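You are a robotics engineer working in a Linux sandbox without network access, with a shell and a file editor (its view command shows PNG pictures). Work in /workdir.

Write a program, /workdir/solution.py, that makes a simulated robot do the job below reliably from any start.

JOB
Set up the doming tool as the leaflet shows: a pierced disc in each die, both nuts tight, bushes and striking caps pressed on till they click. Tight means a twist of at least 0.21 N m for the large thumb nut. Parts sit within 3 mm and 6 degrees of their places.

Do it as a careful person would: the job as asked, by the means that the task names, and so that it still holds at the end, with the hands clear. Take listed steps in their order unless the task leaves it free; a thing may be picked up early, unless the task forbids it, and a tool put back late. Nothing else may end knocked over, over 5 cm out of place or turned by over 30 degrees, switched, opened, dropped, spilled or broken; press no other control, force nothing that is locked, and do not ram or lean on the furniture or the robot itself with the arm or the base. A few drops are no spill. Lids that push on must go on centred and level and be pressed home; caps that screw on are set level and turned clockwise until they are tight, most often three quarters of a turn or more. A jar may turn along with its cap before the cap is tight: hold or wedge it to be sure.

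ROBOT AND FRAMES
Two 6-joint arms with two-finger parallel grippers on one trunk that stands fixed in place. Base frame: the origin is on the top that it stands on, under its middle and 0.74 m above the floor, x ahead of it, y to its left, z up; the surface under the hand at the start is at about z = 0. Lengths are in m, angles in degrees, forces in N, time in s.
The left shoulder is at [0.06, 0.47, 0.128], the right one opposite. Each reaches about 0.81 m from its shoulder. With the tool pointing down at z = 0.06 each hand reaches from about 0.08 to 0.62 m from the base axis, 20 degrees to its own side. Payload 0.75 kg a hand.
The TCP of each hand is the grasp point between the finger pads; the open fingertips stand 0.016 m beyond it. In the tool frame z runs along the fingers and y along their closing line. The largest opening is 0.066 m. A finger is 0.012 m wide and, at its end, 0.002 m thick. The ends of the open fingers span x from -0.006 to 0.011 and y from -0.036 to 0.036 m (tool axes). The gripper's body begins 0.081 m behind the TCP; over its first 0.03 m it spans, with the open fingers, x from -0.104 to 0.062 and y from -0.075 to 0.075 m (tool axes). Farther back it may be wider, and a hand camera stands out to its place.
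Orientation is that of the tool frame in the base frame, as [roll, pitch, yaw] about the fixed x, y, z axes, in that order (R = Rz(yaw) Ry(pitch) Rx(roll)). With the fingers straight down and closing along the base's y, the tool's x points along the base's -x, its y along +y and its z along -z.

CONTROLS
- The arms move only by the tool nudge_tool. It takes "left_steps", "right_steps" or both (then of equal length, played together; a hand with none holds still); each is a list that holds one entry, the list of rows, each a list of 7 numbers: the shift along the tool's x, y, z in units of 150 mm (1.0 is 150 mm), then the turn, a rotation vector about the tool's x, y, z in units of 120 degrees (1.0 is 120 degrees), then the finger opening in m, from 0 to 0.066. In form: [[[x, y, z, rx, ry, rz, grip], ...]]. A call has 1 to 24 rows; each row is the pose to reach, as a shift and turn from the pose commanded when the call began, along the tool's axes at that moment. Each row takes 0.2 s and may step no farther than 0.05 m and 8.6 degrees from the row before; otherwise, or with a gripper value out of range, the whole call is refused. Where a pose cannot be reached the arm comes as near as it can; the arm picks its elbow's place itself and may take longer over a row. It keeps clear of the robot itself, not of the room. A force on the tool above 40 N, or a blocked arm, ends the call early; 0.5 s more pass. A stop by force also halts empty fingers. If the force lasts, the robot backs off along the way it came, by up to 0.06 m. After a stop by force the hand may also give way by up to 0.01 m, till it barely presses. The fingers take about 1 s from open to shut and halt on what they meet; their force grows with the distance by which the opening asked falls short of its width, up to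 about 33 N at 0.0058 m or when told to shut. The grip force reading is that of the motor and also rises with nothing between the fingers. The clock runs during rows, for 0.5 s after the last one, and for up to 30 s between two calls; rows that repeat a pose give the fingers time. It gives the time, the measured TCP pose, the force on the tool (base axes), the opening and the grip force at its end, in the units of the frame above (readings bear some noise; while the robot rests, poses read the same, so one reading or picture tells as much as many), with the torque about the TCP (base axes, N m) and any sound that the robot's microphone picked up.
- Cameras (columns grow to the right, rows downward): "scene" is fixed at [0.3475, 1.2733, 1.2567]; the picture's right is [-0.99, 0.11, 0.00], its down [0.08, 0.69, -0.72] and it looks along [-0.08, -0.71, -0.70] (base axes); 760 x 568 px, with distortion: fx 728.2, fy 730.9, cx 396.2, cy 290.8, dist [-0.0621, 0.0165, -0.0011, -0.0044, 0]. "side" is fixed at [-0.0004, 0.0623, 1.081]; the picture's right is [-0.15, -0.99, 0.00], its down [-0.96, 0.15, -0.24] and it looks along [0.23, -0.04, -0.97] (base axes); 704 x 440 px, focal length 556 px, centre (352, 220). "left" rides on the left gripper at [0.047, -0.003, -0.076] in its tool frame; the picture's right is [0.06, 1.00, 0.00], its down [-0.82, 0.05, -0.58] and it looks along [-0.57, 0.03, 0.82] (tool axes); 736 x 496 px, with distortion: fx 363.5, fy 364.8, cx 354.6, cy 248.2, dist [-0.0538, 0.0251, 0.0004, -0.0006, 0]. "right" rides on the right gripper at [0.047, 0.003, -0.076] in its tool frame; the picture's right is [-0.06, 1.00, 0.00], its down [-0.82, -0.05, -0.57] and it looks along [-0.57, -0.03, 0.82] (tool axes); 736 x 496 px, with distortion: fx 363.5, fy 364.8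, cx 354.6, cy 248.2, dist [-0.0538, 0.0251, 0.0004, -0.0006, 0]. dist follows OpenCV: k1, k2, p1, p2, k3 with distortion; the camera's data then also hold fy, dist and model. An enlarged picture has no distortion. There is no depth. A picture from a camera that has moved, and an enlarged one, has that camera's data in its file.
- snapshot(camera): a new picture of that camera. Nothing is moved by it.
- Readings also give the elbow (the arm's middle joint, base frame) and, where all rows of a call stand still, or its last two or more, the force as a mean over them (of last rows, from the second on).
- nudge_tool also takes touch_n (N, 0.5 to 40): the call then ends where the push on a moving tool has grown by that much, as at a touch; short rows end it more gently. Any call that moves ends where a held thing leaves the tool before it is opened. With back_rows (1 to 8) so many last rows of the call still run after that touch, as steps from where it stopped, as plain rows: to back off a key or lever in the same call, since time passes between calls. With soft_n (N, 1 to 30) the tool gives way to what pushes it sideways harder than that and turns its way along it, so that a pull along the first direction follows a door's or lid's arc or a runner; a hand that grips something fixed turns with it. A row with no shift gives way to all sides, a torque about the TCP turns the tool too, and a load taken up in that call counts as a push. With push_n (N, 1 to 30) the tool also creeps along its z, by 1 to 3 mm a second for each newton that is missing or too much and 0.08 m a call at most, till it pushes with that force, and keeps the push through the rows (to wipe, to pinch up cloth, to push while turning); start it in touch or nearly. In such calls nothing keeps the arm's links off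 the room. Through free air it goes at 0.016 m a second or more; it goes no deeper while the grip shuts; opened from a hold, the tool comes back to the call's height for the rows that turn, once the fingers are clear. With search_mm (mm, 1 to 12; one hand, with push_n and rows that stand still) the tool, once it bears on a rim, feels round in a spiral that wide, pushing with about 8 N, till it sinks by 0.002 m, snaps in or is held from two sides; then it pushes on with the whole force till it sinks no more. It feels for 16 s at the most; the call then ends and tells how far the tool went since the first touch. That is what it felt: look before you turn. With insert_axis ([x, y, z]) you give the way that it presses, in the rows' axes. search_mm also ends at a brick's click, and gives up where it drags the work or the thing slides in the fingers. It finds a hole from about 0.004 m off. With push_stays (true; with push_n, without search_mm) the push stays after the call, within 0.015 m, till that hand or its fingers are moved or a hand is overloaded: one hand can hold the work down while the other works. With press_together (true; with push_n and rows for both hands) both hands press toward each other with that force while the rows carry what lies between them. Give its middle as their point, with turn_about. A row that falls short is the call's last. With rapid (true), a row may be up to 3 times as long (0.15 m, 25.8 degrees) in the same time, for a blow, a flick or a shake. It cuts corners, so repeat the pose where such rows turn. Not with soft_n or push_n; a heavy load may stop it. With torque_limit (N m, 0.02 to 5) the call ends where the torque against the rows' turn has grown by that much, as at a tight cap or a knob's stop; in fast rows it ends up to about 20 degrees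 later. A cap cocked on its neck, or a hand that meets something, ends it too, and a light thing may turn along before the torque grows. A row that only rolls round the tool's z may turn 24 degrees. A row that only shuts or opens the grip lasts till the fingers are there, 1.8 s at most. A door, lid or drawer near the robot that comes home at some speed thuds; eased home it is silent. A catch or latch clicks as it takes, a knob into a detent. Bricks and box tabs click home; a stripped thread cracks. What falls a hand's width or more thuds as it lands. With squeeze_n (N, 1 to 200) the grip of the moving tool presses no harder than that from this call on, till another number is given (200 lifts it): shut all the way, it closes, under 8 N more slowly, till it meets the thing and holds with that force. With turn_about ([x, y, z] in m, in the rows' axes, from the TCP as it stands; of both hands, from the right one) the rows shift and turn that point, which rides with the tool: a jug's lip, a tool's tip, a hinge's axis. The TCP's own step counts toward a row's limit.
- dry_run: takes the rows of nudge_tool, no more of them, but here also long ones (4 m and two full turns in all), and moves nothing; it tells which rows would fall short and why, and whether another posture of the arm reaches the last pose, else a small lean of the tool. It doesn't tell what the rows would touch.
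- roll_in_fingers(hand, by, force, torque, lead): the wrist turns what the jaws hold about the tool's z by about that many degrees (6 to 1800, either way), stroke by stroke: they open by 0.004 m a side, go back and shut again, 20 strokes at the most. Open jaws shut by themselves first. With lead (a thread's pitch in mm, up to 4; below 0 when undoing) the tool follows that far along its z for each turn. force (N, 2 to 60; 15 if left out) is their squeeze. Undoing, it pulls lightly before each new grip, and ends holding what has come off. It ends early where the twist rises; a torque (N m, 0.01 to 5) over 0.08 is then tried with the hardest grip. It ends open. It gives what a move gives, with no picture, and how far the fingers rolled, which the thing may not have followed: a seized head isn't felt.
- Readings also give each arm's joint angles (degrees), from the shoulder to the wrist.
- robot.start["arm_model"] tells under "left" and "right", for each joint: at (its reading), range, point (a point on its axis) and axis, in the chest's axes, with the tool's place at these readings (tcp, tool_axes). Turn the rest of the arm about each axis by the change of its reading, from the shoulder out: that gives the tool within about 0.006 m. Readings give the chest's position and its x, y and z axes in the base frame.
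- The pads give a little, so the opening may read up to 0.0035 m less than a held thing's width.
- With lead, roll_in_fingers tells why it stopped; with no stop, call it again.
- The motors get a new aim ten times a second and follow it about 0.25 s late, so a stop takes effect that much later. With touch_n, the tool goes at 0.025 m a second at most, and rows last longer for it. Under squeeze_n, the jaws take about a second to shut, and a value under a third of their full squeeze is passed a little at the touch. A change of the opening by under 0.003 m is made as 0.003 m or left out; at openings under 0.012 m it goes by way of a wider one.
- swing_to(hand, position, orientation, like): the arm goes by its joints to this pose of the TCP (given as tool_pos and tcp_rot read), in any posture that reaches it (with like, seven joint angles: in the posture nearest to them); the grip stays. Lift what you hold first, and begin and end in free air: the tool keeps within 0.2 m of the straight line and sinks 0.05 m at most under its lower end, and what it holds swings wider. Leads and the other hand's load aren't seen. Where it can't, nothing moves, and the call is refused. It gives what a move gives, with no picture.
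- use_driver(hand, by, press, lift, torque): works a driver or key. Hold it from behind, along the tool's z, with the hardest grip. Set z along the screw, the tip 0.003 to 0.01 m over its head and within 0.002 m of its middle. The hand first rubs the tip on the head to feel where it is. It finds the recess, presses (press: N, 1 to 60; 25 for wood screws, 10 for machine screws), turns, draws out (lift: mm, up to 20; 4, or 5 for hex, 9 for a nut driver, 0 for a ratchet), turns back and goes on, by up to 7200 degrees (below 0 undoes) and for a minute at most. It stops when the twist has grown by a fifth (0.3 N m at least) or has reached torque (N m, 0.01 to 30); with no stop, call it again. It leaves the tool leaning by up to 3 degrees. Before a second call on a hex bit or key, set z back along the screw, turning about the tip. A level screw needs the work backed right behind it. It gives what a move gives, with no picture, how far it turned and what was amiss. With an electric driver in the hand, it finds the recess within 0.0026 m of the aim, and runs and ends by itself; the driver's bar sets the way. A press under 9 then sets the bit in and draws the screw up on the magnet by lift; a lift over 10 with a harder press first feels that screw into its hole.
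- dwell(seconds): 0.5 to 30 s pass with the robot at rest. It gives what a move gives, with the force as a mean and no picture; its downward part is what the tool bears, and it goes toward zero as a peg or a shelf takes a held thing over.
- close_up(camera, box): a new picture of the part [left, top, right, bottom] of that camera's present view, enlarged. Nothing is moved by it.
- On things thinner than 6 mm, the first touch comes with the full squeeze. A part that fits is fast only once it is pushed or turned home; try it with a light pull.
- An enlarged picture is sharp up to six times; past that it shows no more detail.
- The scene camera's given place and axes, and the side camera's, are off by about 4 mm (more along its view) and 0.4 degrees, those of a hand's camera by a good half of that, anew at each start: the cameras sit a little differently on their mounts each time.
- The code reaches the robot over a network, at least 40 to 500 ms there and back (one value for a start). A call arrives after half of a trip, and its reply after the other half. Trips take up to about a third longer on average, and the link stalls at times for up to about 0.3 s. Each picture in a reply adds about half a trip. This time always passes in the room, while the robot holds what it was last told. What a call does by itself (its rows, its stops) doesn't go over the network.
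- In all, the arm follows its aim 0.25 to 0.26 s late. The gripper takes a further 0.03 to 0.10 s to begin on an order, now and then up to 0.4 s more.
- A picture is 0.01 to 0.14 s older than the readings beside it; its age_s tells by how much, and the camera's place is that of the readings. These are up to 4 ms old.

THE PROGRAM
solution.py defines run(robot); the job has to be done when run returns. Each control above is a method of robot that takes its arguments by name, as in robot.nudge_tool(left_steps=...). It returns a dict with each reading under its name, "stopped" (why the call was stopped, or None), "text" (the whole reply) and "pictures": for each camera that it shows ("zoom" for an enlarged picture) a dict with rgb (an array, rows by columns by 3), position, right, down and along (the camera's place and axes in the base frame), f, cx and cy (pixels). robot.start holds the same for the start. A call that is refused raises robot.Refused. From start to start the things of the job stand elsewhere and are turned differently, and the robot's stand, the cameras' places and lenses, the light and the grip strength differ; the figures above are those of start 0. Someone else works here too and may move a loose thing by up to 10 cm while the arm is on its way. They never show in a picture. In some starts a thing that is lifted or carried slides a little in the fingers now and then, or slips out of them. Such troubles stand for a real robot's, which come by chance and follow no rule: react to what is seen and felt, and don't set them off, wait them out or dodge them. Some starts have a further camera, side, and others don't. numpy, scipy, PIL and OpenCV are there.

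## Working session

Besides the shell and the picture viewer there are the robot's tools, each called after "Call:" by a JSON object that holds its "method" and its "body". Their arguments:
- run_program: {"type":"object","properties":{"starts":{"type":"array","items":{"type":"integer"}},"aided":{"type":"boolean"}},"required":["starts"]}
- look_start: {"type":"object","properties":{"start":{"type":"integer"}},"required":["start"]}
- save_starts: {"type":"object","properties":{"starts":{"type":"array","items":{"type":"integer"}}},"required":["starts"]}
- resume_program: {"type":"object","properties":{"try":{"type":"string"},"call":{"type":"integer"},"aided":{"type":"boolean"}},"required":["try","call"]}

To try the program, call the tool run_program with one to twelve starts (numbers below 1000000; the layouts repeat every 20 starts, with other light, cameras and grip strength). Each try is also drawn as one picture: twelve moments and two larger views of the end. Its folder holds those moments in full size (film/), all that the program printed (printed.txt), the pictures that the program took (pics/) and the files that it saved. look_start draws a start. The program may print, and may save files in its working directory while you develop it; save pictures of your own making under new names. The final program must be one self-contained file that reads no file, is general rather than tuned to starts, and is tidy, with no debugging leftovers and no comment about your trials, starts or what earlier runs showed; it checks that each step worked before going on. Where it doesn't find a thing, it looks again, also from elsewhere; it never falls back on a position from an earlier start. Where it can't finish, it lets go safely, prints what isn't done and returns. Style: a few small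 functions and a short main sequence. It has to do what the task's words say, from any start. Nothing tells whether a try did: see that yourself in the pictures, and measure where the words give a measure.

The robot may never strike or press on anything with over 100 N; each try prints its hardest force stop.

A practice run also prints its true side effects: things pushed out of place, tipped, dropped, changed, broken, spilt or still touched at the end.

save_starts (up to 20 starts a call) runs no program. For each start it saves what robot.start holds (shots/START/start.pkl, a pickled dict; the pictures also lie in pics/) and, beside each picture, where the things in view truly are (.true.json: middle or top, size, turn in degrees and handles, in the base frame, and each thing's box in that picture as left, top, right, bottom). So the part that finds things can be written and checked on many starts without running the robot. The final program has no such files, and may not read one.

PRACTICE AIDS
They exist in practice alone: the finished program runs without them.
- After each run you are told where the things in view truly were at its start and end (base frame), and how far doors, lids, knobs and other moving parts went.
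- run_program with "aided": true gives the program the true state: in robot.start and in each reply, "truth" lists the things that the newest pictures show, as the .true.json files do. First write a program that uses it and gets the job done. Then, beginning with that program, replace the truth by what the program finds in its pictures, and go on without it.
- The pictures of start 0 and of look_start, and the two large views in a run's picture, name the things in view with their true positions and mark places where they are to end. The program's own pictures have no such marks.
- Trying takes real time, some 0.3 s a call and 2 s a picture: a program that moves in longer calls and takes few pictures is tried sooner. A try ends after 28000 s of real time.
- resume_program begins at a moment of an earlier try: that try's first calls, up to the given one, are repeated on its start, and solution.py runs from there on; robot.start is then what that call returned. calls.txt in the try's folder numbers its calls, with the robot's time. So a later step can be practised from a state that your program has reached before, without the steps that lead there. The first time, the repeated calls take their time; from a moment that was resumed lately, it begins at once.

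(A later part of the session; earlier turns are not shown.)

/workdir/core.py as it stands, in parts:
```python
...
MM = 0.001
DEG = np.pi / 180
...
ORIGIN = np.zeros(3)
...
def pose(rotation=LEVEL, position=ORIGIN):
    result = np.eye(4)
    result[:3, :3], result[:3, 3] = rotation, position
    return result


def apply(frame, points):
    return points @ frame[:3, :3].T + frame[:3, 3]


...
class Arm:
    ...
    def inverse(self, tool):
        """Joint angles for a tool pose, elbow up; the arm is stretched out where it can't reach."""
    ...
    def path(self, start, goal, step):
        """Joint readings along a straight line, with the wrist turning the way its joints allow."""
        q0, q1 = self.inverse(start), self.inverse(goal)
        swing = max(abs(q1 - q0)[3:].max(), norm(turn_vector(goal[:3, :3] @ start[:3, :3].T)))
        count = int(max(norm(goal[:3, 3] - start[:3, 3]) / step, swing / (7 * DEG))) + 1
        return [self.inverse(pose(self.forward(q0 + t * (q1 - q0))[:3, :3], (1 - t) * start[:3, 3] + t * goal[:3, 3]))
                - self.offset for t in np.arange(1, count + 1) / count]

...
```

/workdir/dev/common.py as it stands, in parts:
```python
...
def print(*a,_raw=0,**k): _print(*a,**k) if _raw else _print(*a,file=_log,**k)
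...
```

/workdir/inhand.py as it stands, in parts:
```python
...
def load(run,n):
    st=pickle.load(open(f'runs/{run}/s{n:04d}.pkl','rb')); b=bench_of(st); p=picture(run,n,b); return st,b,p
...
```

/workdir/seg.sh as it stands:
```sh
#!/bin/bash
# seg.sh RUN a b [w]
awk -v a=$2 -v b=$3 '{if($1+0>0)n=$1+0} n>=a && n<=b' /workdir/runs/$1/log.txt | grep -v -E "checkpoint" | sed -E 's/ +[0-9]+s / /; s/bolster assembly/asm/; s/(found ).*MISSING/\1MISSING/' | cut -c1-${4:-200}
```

```bash
cd /workdir && cat > mv.py <<'E'
from inhand import *
import re
run,n,hi=sys.argv[1],int(sys.argv[2]),int(sys.argv[3])
st,b,p=load(run,n); a=b.arm; foot=inv(b.grasp)[:3,3] if b.held else ORIGIN
for l in open(f'runs/{run}/moves.txt'):
    k=int(l.split()[0])
    if n-1<=k<=hi:
        L=[eval(x) for x in re.findall(r'\[[^\]]*\]',l)]
        a.joints=a.inverse(pose(Rotation.from_euler('xyz',L[1],degrees=True).as_matrix(),L[0])); print(k,l.split()[1],(apply(a.tool,foot)/MM).round(1),(a.joints/DEG).round(2),L[2],l.split()[-1])
E
python3 mv.py 040_start38 260 271;  python3 mv.py 040_start35 255 268; ./seg.sh 040_start39 262 283 200
```

```text
259 3 [ 136.3 -133.7  101.5] [ -76.01   47.03   40.94  -19.94   76.84 -129.31] [6.0, -22.5, 1.0] 0.0222
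261 3 [ 137.3 -132.9   95.6] [ -76.03   46.96   42.1   -19.59   75.93 -128.79] [4.0, -18.1, -0.1] 0.0222
262 2 [ 139.3 -134.2   95.5] [ -76.03   46.92   42.19  -19.16   75.37 -128.78] [5.5, -24.6, 1.0] 0.0222
263 2 [ 137.9 -133.7   96.2] [ -76.02   46.77   42.4   -19.52   75.43 -128.67] [6.0, -23.1, 1.8] 0.0222
264 2 [ 137.3 -131.7   92.6] [ -76.04   46.6    43.33  -19.55   75.13 -128.61] [6.4, -22.7, 0.3] 0.0222
265 2 [ 139.  -131.7   92.6] [ -76.03   46.6    43.26  -19.07   75.12 -128.67] [-0.8, 2.2, -4.3] 0.0222
266 2 [ 138.6 -134.9   88. ] [ -76.04   46.58   44.37  -19.47   73.16 -128.31] [5.9, -23.3, 1.4] 0.0222
267 4 [ 136.6 -136.2   79.5] [ -76.23   46.55   46.12  -19.69   71.08 -127.77] [1.1, -5.0, 5.0] 0.0205
268 3 [ 136.6 -136.    78.3] [ -76.34   46.59   46.21  -19.34   71.01 -127.59] [-0.7, 0.0, 3.2] 0.0198
269 3 [ 136.7 -135.8   78.4] [ -76.48   46.65   45.98  -18.85   71.24 -127.37] [-5.5, 14.4, -1.7] 0.0198
270 2 [ 136.9 -136.1   78.5] [ -76.52   46.72   45.8   -18.68   71.3  -127.31] [-3.0, 10.4, -1.2] 0.0198
271 1 [ 139.2 -136.1   78.8] [ -76.41   46.81   45.54  -18.36   71.43 -127.45] [-0.9, 1.6, 2.1] 0.032
254 2 [ 239.3 -148.9  104.2] [ -71.98   53.29   30.02   -2.11   81.21 -160.67] [-6.0, 17.3, -2.1] 0.023
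256 3 [ 240.  -148.2   99.1] [ -72.     52.51   32.49   -1.83   79.42 -160.68] [8.6, -22.3, 0.8] 0.023
257 2 [ 239.1 -148.4   97.9] [ -71.99   52.59   32.58   -2.12   79.35 -160.61] [4.3, -12.0, -0.7] 0.023
258 2 [ 239.6 -147.2   93.2] [ -71.98   51.93   34.71   -1.93   77.91 -160.48] [4.5, -13.8, -0.8] 0.023
259 2 [ 238.2 -148.7   93.8] [ -72.01   51.97   34.62   -2.35   77.68 -160.45] [4.4, -12.2, -0.9] 0.023
260 2 [ 238.6 -147.8   94.9] [ -72.     52.12   34.06   -2.2    78.35 -160.28] [-0.1, -0.2, -3.4] 0.023
261 2 [ 240.8 -149.4   95.1] [ -72.01   51.77   34.84   -1.72   77.09 -160.12] [3.9, -13.3, 0.8] 0.023
262 3 [ 240.9 -149.5   90.9] [ -72.02   50.91   37.43   -1.75   74.83 -160.02] [6.3, -21.4, 3.0] 0.023
263 3 [ 240.9 -149.7   90.8] [ -72.02   50.49   38.32   -1.79   74.05 -159.92] [7.4, -21.5, 2.8] 0.023
264 3 [ 240.4 -150.9   90. ] [ -72.03   49.96   39.66   -2.04   72.56 -159.6 ] [6.5, -18.8, 3.6] 0.023
265 4 [ 238.6 -151.    84.3] [ -72.23   49.6    41.47   -1.96   70.96 -159.39] [4.5, -14.9, 3.0] 0.0222
266 4 [ 238.9 -151.5   79.1] [ -72.4    49.41   42.87   -1.43   69.38 -158.95] [0.9, -7.9, 6.4] 0.0203
267 3 [ 238.9 -151.6   79.1] [ -72.5    49.29   43.12   -1.1    69.12 -158.88] [-1.3, -0.7, 4.4] 0.0203
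268 2 [ 239.  -151.8   79.3] [ -72.58   49.24   43.19   -0.84   69.   -158.85] [0.1, -3.3, 6.1] 0.0203
 262 r asm [0.5 -1.1 1.0][0.0 -0.0 -0.0] 0.55
 262 r washer seat [3.5 3.4 -0.8][-0.0 -0.2 -0.0] 0.35
 262 r washer seat [4.2 2.4 -1.3][-27.9 -24.5 0.4] 0.47
washer: it doesn't sit in its seat
 280 l asm [0.0 0.9 -0.6][-0.0 -0.0 0.1] 0.79
 280 l  found MISSING ['washer']
```

```bash
cd /workdir && cat > t8.py <<'E'
import glob,re,numpy as np
R=[]
for d in sorted(glob.glob('runs/035*')+glob.glob('runs/040*')):
    mv={int(l.split()[0]):l for l in open(d+'/moves.txt')}; kind=None
    for l in open(d+'/log.txt'):
        w=l.split()
        if len(w)>4 and w[4]=='hand': kind=w[3]
        if 'lowered' in l:
            n=int(w[0]); E=np.array([list(map(float,x.split())) for x in re.findall(r'\[([^\]]*)\]',l)])
            if len(E)<3 or n not in mv: continue
            q=eval(re.findall(r'\[[^\]]*\]',mv[n-len(E)+1])[3]); R.append((kind,q[3],np.hypot(*E[0,:2]),np.hypot(*E[1,:2]),len(E),E[-1,2],E[0,2]-E[1,2],d[5:],n))
for lo,hi in (20,40),(40,50),(50,60),(60,75),(75,100),(100,180):
    S=[r for r in R if lo<=r[1]<hi]; A=np.array([r[2:7] for r in S])
    print(lo,hi,len(S),'xy0 mean/max',A[:,0].mean().round(2),A[:,0].max().round(1),'xy1',A[:,1].mean().round(2),A[:,1].max().round(1),'stuck',(A[:,3]>4).sum(),'step sd',A[:,4].mean().round(1),A[:,4].std().round(1))
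print([(r[0],r[1],r[7][1:3]+r[7][9:],r[8]) for r in R if r[1]<50])
E
python3 t8.py;  ./seg.sh 040_start39 235 262 200
```

```text
20 40 7 xy0 mean/max 0.62 1.3 xy1 0.96 1.8 stuck 0 step sd 3.6 2.1
40 50 35 xy0 mean/max 0.55 2.5 xy1 0.87 2.1 stuck 3 step sd 3.9 1.8
50 60 39 xy0 mean/max 0.57 1.4 xy1 0.76 1.9 stuck 4 step sd 3.5 1.6
60 75 49 xy0 mean/max 0.48 1.2 xy1 0.84 2.3 stuck 7 step sd 4.1 1.2
75 100 84 xy0 mean/max 0.49 2.1 xy1 0.62 1.7 stuck 6 step sd 3.9 1.1
100 180 26 xy0 mean/max 0.48 1.3 xy1 0.67 1.3 stuck 1 step sd 4.1 1.1
[('die', 44.7, '353', 71), ('sleeve', 49.7, '353', 169), ('sleeve', 49.6, '353', 212), ('washer', 40.5, '353', 441), ('nut', 42.5, '353', 575), ('die', 26.3, '354', 97), ('washer', 22.5, '354', 299), ('nut', 48.9, '354', 461), ('die', 46.0, '356', 53), ('die', 37.4, '356', 73), ('washer', 45.8, '356', 366), ('die', 47.7, '357', 72), ('nut', 49.8, '357', 374), ('nut', 48.5, '357', 386), ('die', 43.1, '358', 71), ('sleeve', 46.7, '358', 176), ('washer', 35.5, '358', 250), ('plate', 43.3, '359', 235), ('plate', 44.9, '4029', 222), ('plate', 45.6, '4029', 235), ('bush', 49.0, '4029', 544), ('punch', 44.5, '4029', 626), ('die', 49.7, '4032', 76), ('nut', 46.2, '4034', 265), ('die', 45.9, '4035', 50), ('die', 40.7, '4035', 73), ('sleeve', 37.9, '4035', 141), ('washer', 46.6, '4035', 237), ('washer', 34.2, '4035', 267), ('sleeve', 46.0, '4036', 145), ('washer', 48.2, '4036', 223), ('nut', 49.8, '4036', 271), ('die', 40.8, '4037', 52), ('washer', 39.8, '4037', 260), ('die', 49.3, '4038', 53), ('sleeve', 43.6, '4038', 147), ('sleeve', 49.0, '4038', 177), ('washer', 49.6, '4038', 241), ('washer', 43.5, '4038', 269), ('nut', 43.2, '4038', 520), ('die', 48.2, '4039', 78), ('sleeve', 43.7, '4039', 147)]
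 238 l washer grip open 22.8 [0.9 0.8 9.9]
 242 l washer hand [-1.6 0.3 -0.1][-0.1 -0.3 0.0] 1.04 1.05 
 242 l asm [-2.0 1.9 0.2][0.0 -0.0 -0.1] 0.65
 244 l washer hand [-0.1 0.2 0.0][-0.1 0.0 0.0] 1.04 1.02 
 244 l asm [-0.1 -0.2 -0.3][0.0 -0.0 -0.1] 0.65
 250 l  lowered  [-0.2 0.5 15.5]-0 [0.3 -0.8 13.4]4 [0.8 -1.1 9.0]5 [1.0 -0.1 0.5]3 [2.0 -0.0 0.5]6 9.9
 254 l asm [0.5 0.0 0.1][0.0 -0.0 -0.2] 0.71
 254 l washer seat [1.3 -2.8 -0.1][0.1 -0.2 -0.0] 0.45
 262 r asm [0.5 -1.1 1.0][0.0 -0.0 -0.0] 0.55
 262 r washer seat [3.5 3.4 -0.8][-0.0 -0.2 -0.0] 0.35
 262 r washer seat [4.2 2.4 -1.3][-27.9 -24.5 0.4] 0.47
washer: it doesn't sit in its seat
```

```bash
cd /workdir && cat > t8.py <<'E'
from inhand import *
for d in sorted(glob.glob('runs/03[025]*')+glob.glob('runs/040*')+glob.glob('runs/03[69]*')):
    if not os.path.exists(d+'/moves.txt'): continue
    mv={int(l.split()[0]):l for l in open(d+'/moves.txt')}; kind=None
    for l in open(d+'/log.txt'):
        w=l.split()
        if len(w)>4 and w[4]=='hand': kind=w[3]; nh=int(w[0])
        if ('lowered' in l or 'left the tool' in l and 'STOP' in l) and kind=='washer':
            n=int(w[0] if 'lowered' in l else w[1]); st=pickle.load(open(f'{d}/s{nh:04d}.pkl','rb'))
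            if not st['held']: continue
            g=inv(st['grasp']); c=apply(g,2*MM*Z)/MM
            O=[float(mv[k].split()[-1])*1000 for k in range(nh,n+1) if k in mv]
            E=np.array([list(map(float,x.split())) for x in re.findall(r'\[([^\]]*)\]',l)]) if 'lowered' in l else np.zeros((1,3))
            print(d[5:8],d[14:],n,'x %.1f depth %.1f pitch %.0f'%(c[0],16-c[2],np.arctan2(g[0,2],-g[2,2])/DEG),'open %.1f -> %.1f'%(O[0],O[-1]),'xy',np.hypot(E[:,0],E[:,1]).round(1)[:4],'LEFT' if 'STOP' in l else '')
E
python3 t8.py
```

```text
032 1 264 x 3.4 depth 5.1 pitch -0 open 23.1 -> 22.9 xy [1.1 1.5 0.7 1.2] 
032 1 287 x 3.0 depth 3.6 pitch -31 open 22.5 -> 22.5 xy [0.4 0.7 0.8 0.6] 
032 13 274 x 6.6 depth 7.8 pitch 21 open 23.0 -> 23.0 xy [0.3 0.4 0.3 0.4] 
032 13 295 x 3.2 depth 4.4 pitch -0 open 23.2 -> 23.2 xy [0.6 0.7] 
032 13 318 x 4.2 depth -0.1 pitch -0 open 22.4 -> 22.4 xy [0.4 0.8 0.4 0.5] 
032 2 383 x 2.7 depth 4.0 pitch -10 open 23.1 -> 23.1 xy [0.7 0.7 0.7 1.6] 
032 2 407 x 2.8 depth 4.8 pitch 20 open 23.5 -> 23.5 xy [0.5 2.3 0.4 0.4] 
032 3 269 x 1.0 depth 5.0 pitch -11 open 22.5 -> 22.5 xy [0.1 0.4 0.3 0.3] 
032 3 295 x 2.9 depth 4.3 pitch -21 open 23.5 -> 23.5 xy [0.7 0.4 0.9 0.9] 
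035 10 243 x 3.1 depth 4.4 pitch -11 open 23.0 -> 23.0 xy [0.4 0.1 1.1 0.3] 
035 10 295 x 4.4 depth 5.4 pitch -10 open 22.5 -> 22.5 xy [0.3 0.6 0.7 0.5] 
035 11 257 x 1.0 depth 1.8 pitch -1 open 23.2 -> 22.6 xy [0.5 1.6 1.3 2.4] 
035 11 279 x 0.2 depth 5.2 pitch -30 open 23.3 -> 23.3 xy [0.7 0.3 0.6 0.4] 
035 3 413 x -0.8 depth 5.0 pitch -9 open 22.5 -> 22.5 xy [0.5 0.8 0.7 1.9] 
035 3 441 x 3.6 depth 3.8 pitch -21 open 23.5 -> 23.5 xy [0.4 0.6 0.4 0.9] 
035 4 274 x 4.5 depth 5.4 pitch 10 open 23.4 -> 22.4 xy [1.2 0.7 1.  1.1] 
035 4 299 x 3.9 depth 3.4 pitch 16 open 22.4 -> 22.4 xy [0.4 0.9 0.6 1.5] 
035 6 366 x 3.2 depth 6.6 pitch -1 open 23.1 -> 23.1 xy [0.2 0.5 0.4 0.6] 
035 6 392 x 6.6 depth 7.3 pitch 20 open 23.4 -> 23.4 xy [0.4 1.  0.9 0.4] 
035 7 209 x 2.3 depth 5.2 pitch -0 open 22.6 -> 22.6 xy [0.5 0.6 0.2 0.2] 
035 7 233 x 1.9 depth 5.0 pitch -30 open 23.7 -> 23.3 xy [0.5 0.6 1.4 1.3] 
035 8 224 x 4.5 depth 4.7 pitch -6 open 22.5 -> 22.5 xy [0.2 0.5 0.5] 
035 8 250 x 3.4 depth 4.4 pitch 20 open 23.2 -> 23.2 xy [0.4 0.1 0.4 0.1] 
035 9 264 x 1.9 depth 3.9 pitch -0 open 23.2 -> 23.2 xy [0.4 0.1 0.  0.5] 
035 9 286 x 0.3 depth -0.6 pitch 2 open 23.5 -> 19.7 xy [0.5 1.4 0.8 0.9] 
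036 9 333 x 6.0 depth 1.7 pitch 0 open 22.4 -> 22.4 xy [0.6 0.4 0.9 0.8] 
039 7 355 x 3.5 depth 8.3 pitch -10 open 22.6 -> 22.6 xy [1.2 0.4 0.9] 
039 7 373 x 3.0 depth 7.4 pitch -20 open 22.6 -> 22.6 xy [0.6 0.9] 
039 7 429 x 2.2 depth 1.8 pitch -1 open 22.6 -> 22.6 xy [0.4 0.4 0.7 0.7] 
039 7 444 x 1.8 depth 0.9 pitch -16 open 22.6 -> 22.6 xy [0.4 0.6 0.8 0.9] 
040 29 259 x 3.9 depth 6.2 pitch -0 open 23.1 -> 23.1 xy [0.1 0.4 0.4 0.2] 
040 29 282 x 2.7 depth 6.5 pitch -1 open 23.1 -> 23.1 xy [0.6 0.6 0.4 0.4] 
040 32 231 x 3.1 depth 8.4 pitch -0 open 23.0 -> 23.2 xy [0.3 0.7 0.4 0.6] 
040 32 257 x 3.1 depth 7.7 pitch -41 open 23.4 -> 20.6 xy [0.1 1.  1.5 2.1] 
040 34 217 x 1.2 depth 6.5 pitch -1 open 23.3 -> 22.7 xy [0.6 1.6 1.6 2. ] 
040 34 240 x 3.6 depth 7.7 pitch -0 open 23.1 -> 23.1 xy [0.3 0.6 0.5 0.6] 
040 35 237 x 1.6 depth 7.0 pitch -20 open 23.4 -> 23.4 xy [0.6 1.  1.2] 
040 35 267 x 3.8 depth 8.1 pitch 20 open 23.0 -> 20.3 xy [0.9 1.8 2.  2.1] 
040 35 322 x 2.1 depth 7.2 pitch 10 open 22.6 -> 22.6 xy [0.2 0.4 0.6 0.8] 
040 36 223 x 3.2 depth 7.0 pitch -0 open 22.9 -> 22.9 xy [0.4 0.5 0.4 0.5] 
040 36 246 x 3.2 depth 7.5 pitch -30 open 22.6 -> 22.6 xy [0.1 0.9 0.7 0.6] 
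040 37 235 x 1.2 depth 6.6 pitch -10 open 23.2 -> 23.2 xy [0.4 0.4 0.4 0. ] 
040 37 260 x 4.0 depth 7.5 pitch -31 open 23.5 -> 23.5 xy [1.3 0.6 0.  0.2] 
040 38 241 x 3.1 depth 6.4 pitch -0 open 22.5 -> 22.5 xy [0.1 0.8 0.2 0.6] 
040 38 269 x 4.1 depth 8.9 pitch 20 open 22.2 -> 19.8 xy [2.  1.4 3.2 3.1] 
040 38 358 x 4.6 depth 1.0 pitch -0 open 22.5 -> 22.5 xy [1.3 1.1 0.7] 
040 39 250 x 2.6 depth 7.2 pitch -20 open 22.8 -> 9.9 xy [0.5 0.9 1.4 1. ] 
040 39 311 x 3.4 depth 7.1 pitch -20 open 22.4 -> 19.4 xy [0.] LEFT
040 39 402 x 2.6 depth 5.0 pitch -21 open 23.6 -> 23.2 xy [0.] LEFT
```

```bash
cd /workdir && ls && wc -l src/*.py && cat src/10_geometry.py src/20_arm.py src/30_shapes.py
```

```text
__pycache__
build.py
core.py
core0.py
dev
devlib.py
fitbase.py
inhand.py
kin.py
lg.sh
m.py
m2.py
mv.py
old
ortho.py
pics
rp.py
runs
seg.sh
sheet.py
shots
solution.py
src
start0
sub.py
t0.py
t1.py
t10.py
t2.py
t3.py
t4.py
t5.py
t6.py
t7.py
t8.py
t9.py
tp.py
tq.py
truth.py
v
x1.py
x2.py
xlib.py
   61 src/10_geometry.py
  180 src/20_arm.py
  198 src/30_shapes.py
  177 src/40_vision.py
  144 src/50_calibrate.py
  214 src/60_find.py
  168 src/70_bench.py
  118 src/75_plan.py
  179 src/80_handle.py
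  103 src/85_fasten.py
  126 src/90_main.py
 1668 total
from collections import namedtuple
from contextlib import suppress
from copy import copy
from functools import cached_property
from itertools import product

import cv2
import numpy as np
from numpy.linalg import inv, norm
from scipy.ndimage import gaussian_filter, maximum_filter
from scipy.spatial.transform import Rotation

MM = 0.001
DEG = np.pi / 180
X, Y, Z = np.eye(3)
ORIGIN = np.zeros(3)
LEVEL = np.eye(3)


# ---------------------------------------------------------------- geometry

def unit(v):
    return v / np.maximum(norm(v, axis=-1, keepdims=True), 1e-12)


def turn(vector):
    """Rotation matrix of a rotation vector (or of an array of them)."""
    return Rotation.from_rotvec(vector).as_matrix()


def turn_vector(rotation):
    return Rotation.from_matrix(rotation).as_rotvec()


def pose(rotation=LEVEL, position=ORIGIN):
    result = np.eye(4)
    result[:3, :3], result[:3, 3] = rotation, position
    return result


def apply(frame, points):
    return points @ frame[:3, :3].T + frame[:3, 3]


def shifted(frame, offset):
    return pose(position=offset) @ frame


def nudged(frame, twist):
    """The frame shifted by twist[:3] and turned about its own origin by twist[3:]."""
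    return pose(turn(twist[3:]) @ frame[:3, :3], frame[:3, 3] + twist[:3])


def tilt(frame):
    """The angle between a frame's z axis and the vertical."""
    return np.arccos(min(1, abs(frame[2, 2])))


def hand_axes(heading, pitch=0.0):
    """Fingers down, hand camera looking toward `heading`, tips swung that way by `pitch`."""
    return turn(heading * Z) @ turn((np.pi - pitch) * Y)
# ---------------------------------------------------------------- arms

UPPER_ARM, FOREARM, HAND_LENGTH = np.array([0.05955, 0, 0.3]), 0.3, 0.2
JOINT_LOW = np.array([-170, -100, 27, -150, 15, -166]) * DEG
JOINT_HIGH = np.array([170, 66, 172, 150, 120, 166]) * DEG
STIFFNESS = np.array([43, 252, 249, 10.4, 37, 10.4])
SLACK = np.array([0.31, 0.12, 0.46, 0.13, 0.12, 0.3]) * DEG
STRETCHED = 55 * DEG
WIDE_OPEN = 0.066


class Setback(Exception):
    """A step went wrong in a way that calls for a new look and a new try."""


class Arm:
    """One arm. Poses are true ones: `offset` holds what the joints truly have beyond their readings."""

    def __init__(self, robot, side):
        self.robot, self.side, self.sign = robot, side, 1 if side == "left" else -1
        self.shoulder = np.add(robot.start["arm_model"][side]["point"][1], robot.start["chest position"])
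        self.offset = np.zeros(6)
        self.grip, self.load, self.heard = WIDE_OPEN, 0, ""
        self.take(robot.start)
        self.forget_aim()
        self.given_mount = inv(self.forward(self.joints)) @ camera_pose(robot.start["pictures"][side])
        self.mount = self.given_mount

    def frames(self, q):
        """Axis and place of each joint, and the tool's pose."""
        rotation, place, axes, places = LEVEL, self.shoulder, [], []
        links = ORIGIN, UPPER_ARM, FOREARM * X, ORIGIN, ORIGIN, HAND_LENGTH * X
        turns = turn(np.array([Z, Y, Y, X, Y, X]) * (q - [0, 0, np.pi / 2, 0, 0, 0])[:, None])
        for axis, step, link in zip((Z, Y, Y, X, Y, X), turns, links):
            axes.append(rotation @ axis)
            places.append(place)
            rotation = rotation @ step
            place = place + rotation @ link
        return np.array(axes), np.array(places), pose(rotation @ [Z, Y, -X], place)

    def forward(self, q):
        return self.frames(q)[2]

    def inverse(self, tool):
        """Joint angles for a tool pose, elbow up; the arm is stretched out where it can't reach."""
        wrist = tool[:3, 3] - HAND_LENGTH * tool[:3, 2] - self.shoulder
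        upper, span = norm(UPPER_ARM), norm(wrist)
        corner = np.arccos(np.clip((span ** 2 - upper ** 2 - FOREARM ** 2) / (2 * upper * FOREARM), -1, 1))
        rise = np.arcsin(wrist[2] / span) + np.arctan2(FOREARM * np.sin(corner), upper + FOREARM * np.cos(corner))
        bend, azimuth = np.arctan2(UPPER_ARM[0], UPPER_ARM[2]), np.arctan2(wrist[1], wrist[0])
        w = (turn(azimuth * Z) @ turn((corner - rise) * Y)).T @ tool[:3, :3] @ [-Z, Y, X]
        return np.array([azimuth, np.pi / 2 - rise - bend, corner + bend, np.arctan2(w[1, 0], -w[2, 0]),
                         np.arccos(np.clip(w[0, 0], -1, 1)), np.arctan2(w[0, 1], w[0, 2])])

    def margin(self, tool):
        """How far the joints are from the ends of their useful range at this pose."""
        q = self.inverse(tool)
        return min((q - JOINT_LOW).min(), (JOINT_HIGH - q).min())

    def sag(self, q, push=ORIGIN):
        """How far the aim must lead the joints to bear the arm's weight and load, and to give this push."""
        axes, places, tool = self.frames(q)
        torque, push = np.zeros(6), push + self.load * Z
        for joints, point, force in ((2, places[2], 5.2 * Z), (3, places[3], 4.0 * Z),
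                                     (6, apply(tool, np.array([0, 0, -0.13])), 4.5 * Z), (6, tool[:3, 3], push)):
            torque[:joints] += (axes * np.cross(point - places, force)).sum(1)[:joints]
        return torque / STIFFNESS

    def take(self, reply):
        axes = Rotation.from_euler("xyz", reply[self.side + "_tcp_rot"], degrees=True).as_matrix()
        self.joints = self.inverse(pose(axes, reply[self.side + "_tool_pos"]))
        self.opening, self.stopped = reply[self.side + "_opening"], reply.get("stopped") or ""
        self.force, self.torque = np.array(reply[self.side + "_ft_force"]), np.array(reply[self.side + "_torque"])
        self.heard += str(reply.get("heard", ""))

    def forget_aim(self):
        """Guess the motors' aim anew, after the robot has moved it by itself."""
        self.aim = self.joints + self.sag(self.joints)

    @property
    def tool(self):
        return self.forward(self.joints + self.offset)

    def path(self, start, goal, step):
        """Joint readings along a straight line, with the wrist turning the way its joints allow."""
        q0, q1 = self.inverse(start), self.inverse(goal)
        swing = max(abs(q1 - q0)[3:].max(), norm(turn_vector(goal[:3, :3] @ start[:3, :3].T)))
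        count = int(max(norm(goal[:3, 3] - start[:3, 3]) / step, swing / (7 * DEG))) + 1
        return [self.inverse(pose(self.forward(q0 + t * (q1 - q0))[:3, :3], (1 - t) * start[:3, 3] + t * goal[:3, 3]))
                - self.offset for t in np.arange(1, count + 1) / count]

    def slack(self, q):
        """How far the aim must lead each joint to overcome its friction."""
        return SLACK + abs(self.sag(q)) * [0, 0.49, 0, 0, 0, 0]

    def move(self, *goals, step=0.04, push=ORIGIN, free=True):
        """Go through these poses, leading each joint by its sag and friction."""
        aims, before, last, start = [], self.joints, self.joints, self.tool
        lead = np.clip((self.aim - before - self.sag(before)) / self.slack(before), -1, 1)
        for goal in goals:
            for q in self.path(start, goal, step):
                moving = abs(q - last) > 0.04 * DEG
                lead, last = np.where(moving, np.sign(q - last), lead), np.where(moving, q, last)
                aims.append(q + self.sag(q, push) + lead * self.slack(q))
            start = goal
        self.send(aims + aims[-1:])
        if free:
            resting, slack = self.joints + self.sag(self.joints), self.slack(self.joints)
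            slid = lead * (self.joints - before) > 0.15 * DEG
            self.aim += 0.6 * slid * (resting + lead * slack - self.aim)
            self.aim = np.clip(self.aim, resting - slack, resting + slack)

    def creep(self, place, point=ORIGIN, free=True):
        """Lower a point that rides with the tool to a place. The wrist, which has least friction, steers sideways."""
        q = self.inverse(shifted(self.tool, min(0, (place - apply(self.tool, point))[2]) * Z))
        axes, places, tool = self.frames(q)
        levers = np.cross(axes, apply(tool, point) - places)[3:5, :2]
        q[3:5] += np.linalg.solve(levers @ levers.T + 1e-4 * np.eye(2), levers @ (place - apply(tool, point))[:2])
        self.move(self.forward(q), step=0.004, free=free)

    def settle(self, place, point=ORIGIN, tolerance=0.7 * MM):
        """Creep till the point is that near to the place; halfway at first, as the joints may slip too far."""
        for _ in range(5):
            error = apply(self.tool, point) - place
            if norm(error[:2]) < tolerance and error[2] < tolerance:
                break
            self.creep(place + (error[2] > 5 * MM) * min(error[2] / 2, 4 * MM) * Z, point)

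    def look(self):
        reply = self.robot.snapshot(camera=self.side)
        self.heard += str(reply.get("heard", ""))
        return Picture(self, reply["pictures"][self.side])

    def send(self, aims, patience=4, **options):
        """Play joint aims as rows of nudge_tool. Stretched out, the arm's own friction can stop it: then go on."""
        rows = [self.aim]
        for aim in aims:
            change = inv(self.forward(rows[-1])) @ self.forward(aim)
            count = int(max(norm(change[:3, 3]) / 0.047, norm(turn_vector(change[:3, :3])) / (8.2 * DEG))) + 1
            rows += list(np.linspace(rows[-1], aim, count + 1)[1:])
        batch, back = rows[1:25], inv(self.forward(self.aim))
        steps = [back @ self.forward(aim) for aim in batch]
        steps = [np.r_[s[:3, 3] / 0.15, turn_vector(s[:3, :3]) / (120 * DEG), self.grip].tolist() for s in steps]
        try:
            self.play(steps, batch[-1], **options)
            rest = rows[25:]
        except Setback:
            if not patience or "force" not in self.stopped or self.joints[2] > STRETCHED:
                raise
            rest, patience = rows[norm(np.array(batch) - self.aim, axis=1).argmin() + 1:], patience - 1
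        if rest:
            self.send(rest, patience, **options)

    def play(self, steps, aim, **options):
        self.take(self.robot.nudge_tool(**{self.side + "_steps": [steps]}, **options))
        self.aim = aim.copy()
        if self.stopped:
            self.forget_aim()
            if "torque grew" not in self.stopped:
                raise Setback(self.stopped)

    def roll(self, angle, step=22 * DEG, **options):
        """Turn the last joint alone."""
        angles = np.linspace(0, angle, int(abs(angle) / step) + 2)[1:]
        steps = [[0, 0, 0, 0, 0, each / (120 * DEG), self.grip] for each in angles]
        self.play(steps, self.aim + angle * np.eye(6)[5], **options)

    def bear_down(self, force):
        """Press straight down by this much more."""
        change = self.sag(self.joints, -force * Z) - self.sag(self.joints)
        self.send([self.aim + share * change for share in (0.4, 0.7, 1, 1)])

    def set_grip(self, opening, squeeze=200):
        self.grip = float(np.clip(opening, 0, WIDE_OPEN))
        self.send([self.aim], squeeze_n=squeeze)


def camera_pose(picture):
    axes = np.array([picture["right"], picture["down"], picture["along"]]).T
    return pose(turn(turn_vector(axes)), picture["position"])
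# ---------------------------------------------------------------- shapes

class Shape:
    """Turned solids on upright axes, with an optional block and loose lines. Sizes are given in mm."""

    def __init__(self, *profiles, at=(0,), block=None, holes=(), lines=()):
        self.block = None if block is None else np.array([[-block[0] / 2, -block[1] / 2, 0],
                                                          [block[0] / 2, block[1] / 2, block[2]]]) * MM
        self.holes = np.array(holes) * MM
        edges, walls = [straight_edge(*np.array(line) * MM, ORIGIN) for line in lines], []
        for profile, x in zip(profiles, np.array(at) * MM):
            corners = np.array(profile) * MM
            sides = np.roll(corners, -1, 0) - corners
            outward = unit(sides[:, ::-1] * [1, -1])
            walls += [(x, *corner, side[0], side[1] or 1e-5) for corner, side in zip(corners, sides)]
            edges += [round_edge(x, *corner, normal)
                      for corner, normal in zip(corners, unit(outward + np.roll(outward, 1, 0))) if corner[0]]
        if block:
            corners = self.block[1] * [[1, 1, 1], [-1, 1, 1], [-1, -1, 1], [1, -1, 1]]
            for a, b in zip(corners, np.roll(corners, 1, 0)):
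                out = unit((a + b) * [1, 1, 0])
                edges += [straight_edge(a, b, out + Z), straight_edge(a * [1, 1, 0], b * [1, 1, 0], out - Z)]
            edges += [round_edge(x, r, self.block[1, 2], (-1, 1)) for x, r in self.holes]
        self.walls = np.reshape(walls, (-1, 5))
        self.edges = np.concatenate(edges, axis=1)
        low, high = self.edges[0].min(0), self.edges[0].max(0)
        self.height, self.radius = high[2], high[1]
        self.middle, self.extent = (low + high) / 2, norm(high - low) / 2
        if block:
            self.flesh = self.edges[0] * [0.9, 0.9, 0] + self.height * Z
        elif profiles:
            core = (corners + corners.mean(0)) / 2
            self.flesh = np.vstack([round_edge(0, r, z, (0, 0))[0, ::3] for r, z in core])

    def outline(self, eye):
        """Points and directions of the edges and silhouettes that face an eye at this place."""
        edges = [self.edges]
        for x, r, z, _, rise in self.walls[(self.walls[:, 4] > 3 * MM) & (self.walls[:, 3] == 0)]:
            spread = np.arccos(min(1, r / np.hypot(eye[0] - x, eye[1])))
            for angle in np.arctan2(eye[1], eye[0] - x) + np.array([spread, -spread]):
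                out = np.array([np.cos(angle), np.sin(angle), 0])
                edges.append(straight_edge(x * X + r * out + z * Z, x * X + r * out + (z + rise) * Z, out))
        points, tangents, normals = np.concatenate(edges, axis=1)
        seen = ~self.hides(eye, points + 0.15 * MM * normals)
        return points[seen], tangents[seen]

    def hides(self, eye, points):
        """Which of these points the solid hides from the eye."""
        ray = eye - points
        x, r, z, widen, rise = self.walls.T[:, :, None]
        dx, dy, dz = points[:, 0] - x, points[:, 1], points[:, 2] - z
        here, rate = r + widen / rise * dz, widen / rise * ray[:, 2]
        a, b = ray[:, 0] ** 2 + ray[:, 1] ** 2 - rate ** 2, ray[:, 0] * dx + ray[:, 1] * dy - rate * here
        with np.errstate(all="ignore"):
            t = (np.sqrt(b * b - a * (dx * dx + dy * dy - here * here)) * [[[1]], [[-1]]] - b) / a
            covered = ((t > 0) & (t < 1) & (abs((dz + t * ray[:, 2]) / rise - 0.5) < 0.5)).any((0, 1))
            if self.block is not None:
                t = (self.block[:, None] - points) / ray
                ends = np.array([np.maximum(t.min(0).max(1), 0), np.minimum(t.max(0).min(1), 1)])
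                inside, spots = ends[0] < ends[1], (points + ends[..., None] * ray)[..., :2]
                for x, r in self.holes:
                    inside &= norm(spots - [x, 0], axis=-1).max(0) > r
                covered |= inside
        return covered


def straight_edge(a, b, normal):
    count = int(np.clip(norm(b - a) / (2 * MM), 3, 50))
    points = a + (b - a) * (np.arange(count)[:, None] + 0.5) / count
    return np.array(np.broadcast_arrays(points, unit(b - a), unit(normal)))


def round_edge(x, r, z, normal):
    angle = np.linspace(0, 2 * np.pi, int(np.clip(np.pi * r / MM, 14, 64)), endpoint=False)
    out = np.c_[np.cos(angle), np.sin(angle), 0 * angle]
    return np.array([x * X + r * out + z * Z, np.cross(Z, out), normal[0] * out + normal[1] * Z])


def tube(inner, outer, top, bottom=0):
    return [(inner, bottom), (outer, bottom), (outer, top), (inner, top)]


def disc_bars():
    """The ends of a disc's bars: six knots in a ring, each tied to the middle and to four points of the rim."""
    knots = np.array([(-0.5, 11.7), (10.4, 3.9), (11.1, -6.2), (-0.9, -12.4), (-9.6, -5), (-10.6, 5)])
    angles = np.array([138.5, 102.4, 78.2, 42.6, 15.4, 347.1, 322, 284.9, 261.8, 220, 195, 162.6]) * DEG
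    rim = 19.4 * np.c_[np.cos(angles), np.sin(angles)]
    return np.array([(knot, end) for i, knot in enumerate(knots)
                     for end in (knots[i - 1], (0, 0), *np.roll(rim, -2 * i, 0)[:4])])


def bar_edges(bars):
    return [[(*(a + share * (b - a) + side * unit(b - a)[::-1] * [1, -1]), 0.45) for share in (0.15, 0.9)]
            for a, b in bars if b.any() for side in (0.5, -0.5)]


BARS = disc_bars()
RING = [(28.8, 17.2), (34.1, 17.2), (34.1, 23.5), (30.3, 23.5), (28.8, 21)]
POST = [(0, 17.2), (6, 17.2), (6, 67), (4, 67), (4, 90), (3, 91), (0, 91)]
SHAPES = {
    "left board": Shape(block=(250, 220, 9)),
    "right board": Shape(block=(250, 240, 9)),
    "bolster": Shape(RING, RING, POST, POST, at=(36, -36, 98, -98), block=(239.5, 79.2, 17.2)),
    "plate": Shape(block=(228, 57.7, 10), holes=((36, 22.3), (-36, 22.3), (98, 6.3), (-98, 6.3))),
    "die": Shape([(0, 0), (27.9, 0), (27.9, 30), (23, 30), (21.1, 28.3), (18.6, 28.3), (0, 20)]),
    "disc": Shape(tube(19.2, 20.45, 0.9)),
    "sleeve": Shape(tube(6.3, 11.7, 41.6)),
    "washer": Shape([(4.4, 0.5), (11.6, 0.2), (11.6, 4), (5.4, 4), (4.4, 3)]),
    "nut": Shape(tube(4.4, 14.5, 15)),
    "bush": Shape([(18.5, 0), (21.8, 0), (21.8, 9.2), (26.4, 9.2), (26.4, 21.7), (20.4, 21.7), (18.5, 19.7)]),
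    "punch": Shape([(0, 0), (18.05, 5), (18.05, 61.3), (8, 61.7), (8, 68.1), (6.4, 69.7), (0, 69.7)]),
    "cap": Shape([(0, 0), (19, 0), (19, 15.6), (0, 19)]),
    "holder": Shape(tube(18.4, 24.8, 22.6)),
    "disc stand": Shape(tube(0, 11, 14)),
    "washer stand": Shape(tube(0, 7, 10)),
    "sleeve peg": Shape(tube(0, 5, 15)),
    "nut peg": Shape(tube(0, 3, 8)),
}
LATTICE = Shape(tube(19.2, 20.45, 0.9), lines=bar_edges(BARS))
FINGER_EDGE = np.array([[15, 17, -17.2], [8.78, 0.14, 16.8], [-1.13, -0.16, 16], [-13, 3.25, -15]])
FINGER_SHADOWS = (np.array([*FINGER_EDGE, [19.5, 29, -41], [0, 60, -45], [-40, 60, -45], [-28.5, 7.6, -55]]),
                  np.array([[32.5, 5, -52], [32.5, 70, -52], [5, 10, -60], [5, 70, -60]]))


def both_fingers(points, opening):
    """Points given for one finger in mm from its inner face, placed on both fingers at this opening."""
    one = points + [0, opening / MM / 2, 0]
    return one, one * [1, -1, 1]


class Thing:
    def __init__(self, kind, frame):
        self.kind, self.shape, self.frame = kind, SHAPES[kind], frame

    @property
    def middle(self):
        return apply(self.frame, self.shape.middle)

    @property
    def lowest(self):
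        return apply(self.frame, self.shape.edges[0])[:, 2].min()

    @property
    def either_way_up(self):
        return [self.frame, self.frame @ pose(turn(np.pi * X), self.shape.height * Z)]

    @property
    def solid(self):
        """Bodies that enclose it: (frame at the middle, half length, half width, half height, corner radius)."""
        shape, bodies = self.shape, []
        if shape.block is not None:
            bodies.append((shape.block.mean(0), *(shape.block[1] - shape.block.mean(0)), 0))
        for x, r, z, widen, rise in shape.walls[(shape.walls[:, 4] > 0.5 * MM) & (shape.walls[:, 3] >= 0)]:
            bodies.append(([x, 0, z + rise / 2], 0, 0, rise / 2, r + widen))
        return [(self.frame @ pose(position=middle), *sizes) for middle, *sizes in bodies]


class Group:
    """Several things seen as one rigid shape, in the frame of the first."""

    def __init__(self, things):
        self.members = [Thing(thing.kind, inv(things[0].frame) @ thing.frame) for thing in things]
        self.middle = things[0].shape.middle

    def outline(self, eye):
        edges = []
        for member in self.members:
            points, tangents = member.shape.outline(apply(inv(member.frame), eye))
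            points = apply(member.frame, points)
            seen = ~hidden(eye, points, [other for other in self.members if other is not member])
            edges.append([points[seen], tangents[seen] @ member.frame[:3, :3].T])
        return np.concatenate(edges, axis=1)


def hidden(eye, points, things):
    """Which of these points the things hide from the eye."""
    rays, result = unit(points - eye), np.zeros(len(points), bool)
    for thing in things:
        toward = thing.middle - eye
        near = ~result & ((rays @ toward) ** 2 > toward @ toward - thing.shape.extent ** 2)
        if near.any():
            back = inv(thing.frame)
            result[near] = thing.shape.hides(apply(back, eye), apply(back, points[near] - 2 * MM * rays[near]))
    return result


def distance(points, bodies):
    """Distance from each point to the nearest of these bodies; below zero inside one."""
    nearest = np.full(points.shape[:-1], np.inf)
    for frame, length, width, height, radius in bodies:
        local = abs((points - frame[:3, 3]) @ frame[:3, :3]) - [length, width, height]
        side = corner_distance(local[..., 0], local[..., 1]) - radius
        nearest = np.minimum(nearest, corner_distance(side, local[..., 2]))
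    return nearest


def corner_distance(a, b):
    return np.hypot(np.maximum(a, 0), np.maximum(b, 0)) + np.minimum(np.maximum(a, b), 0)
```

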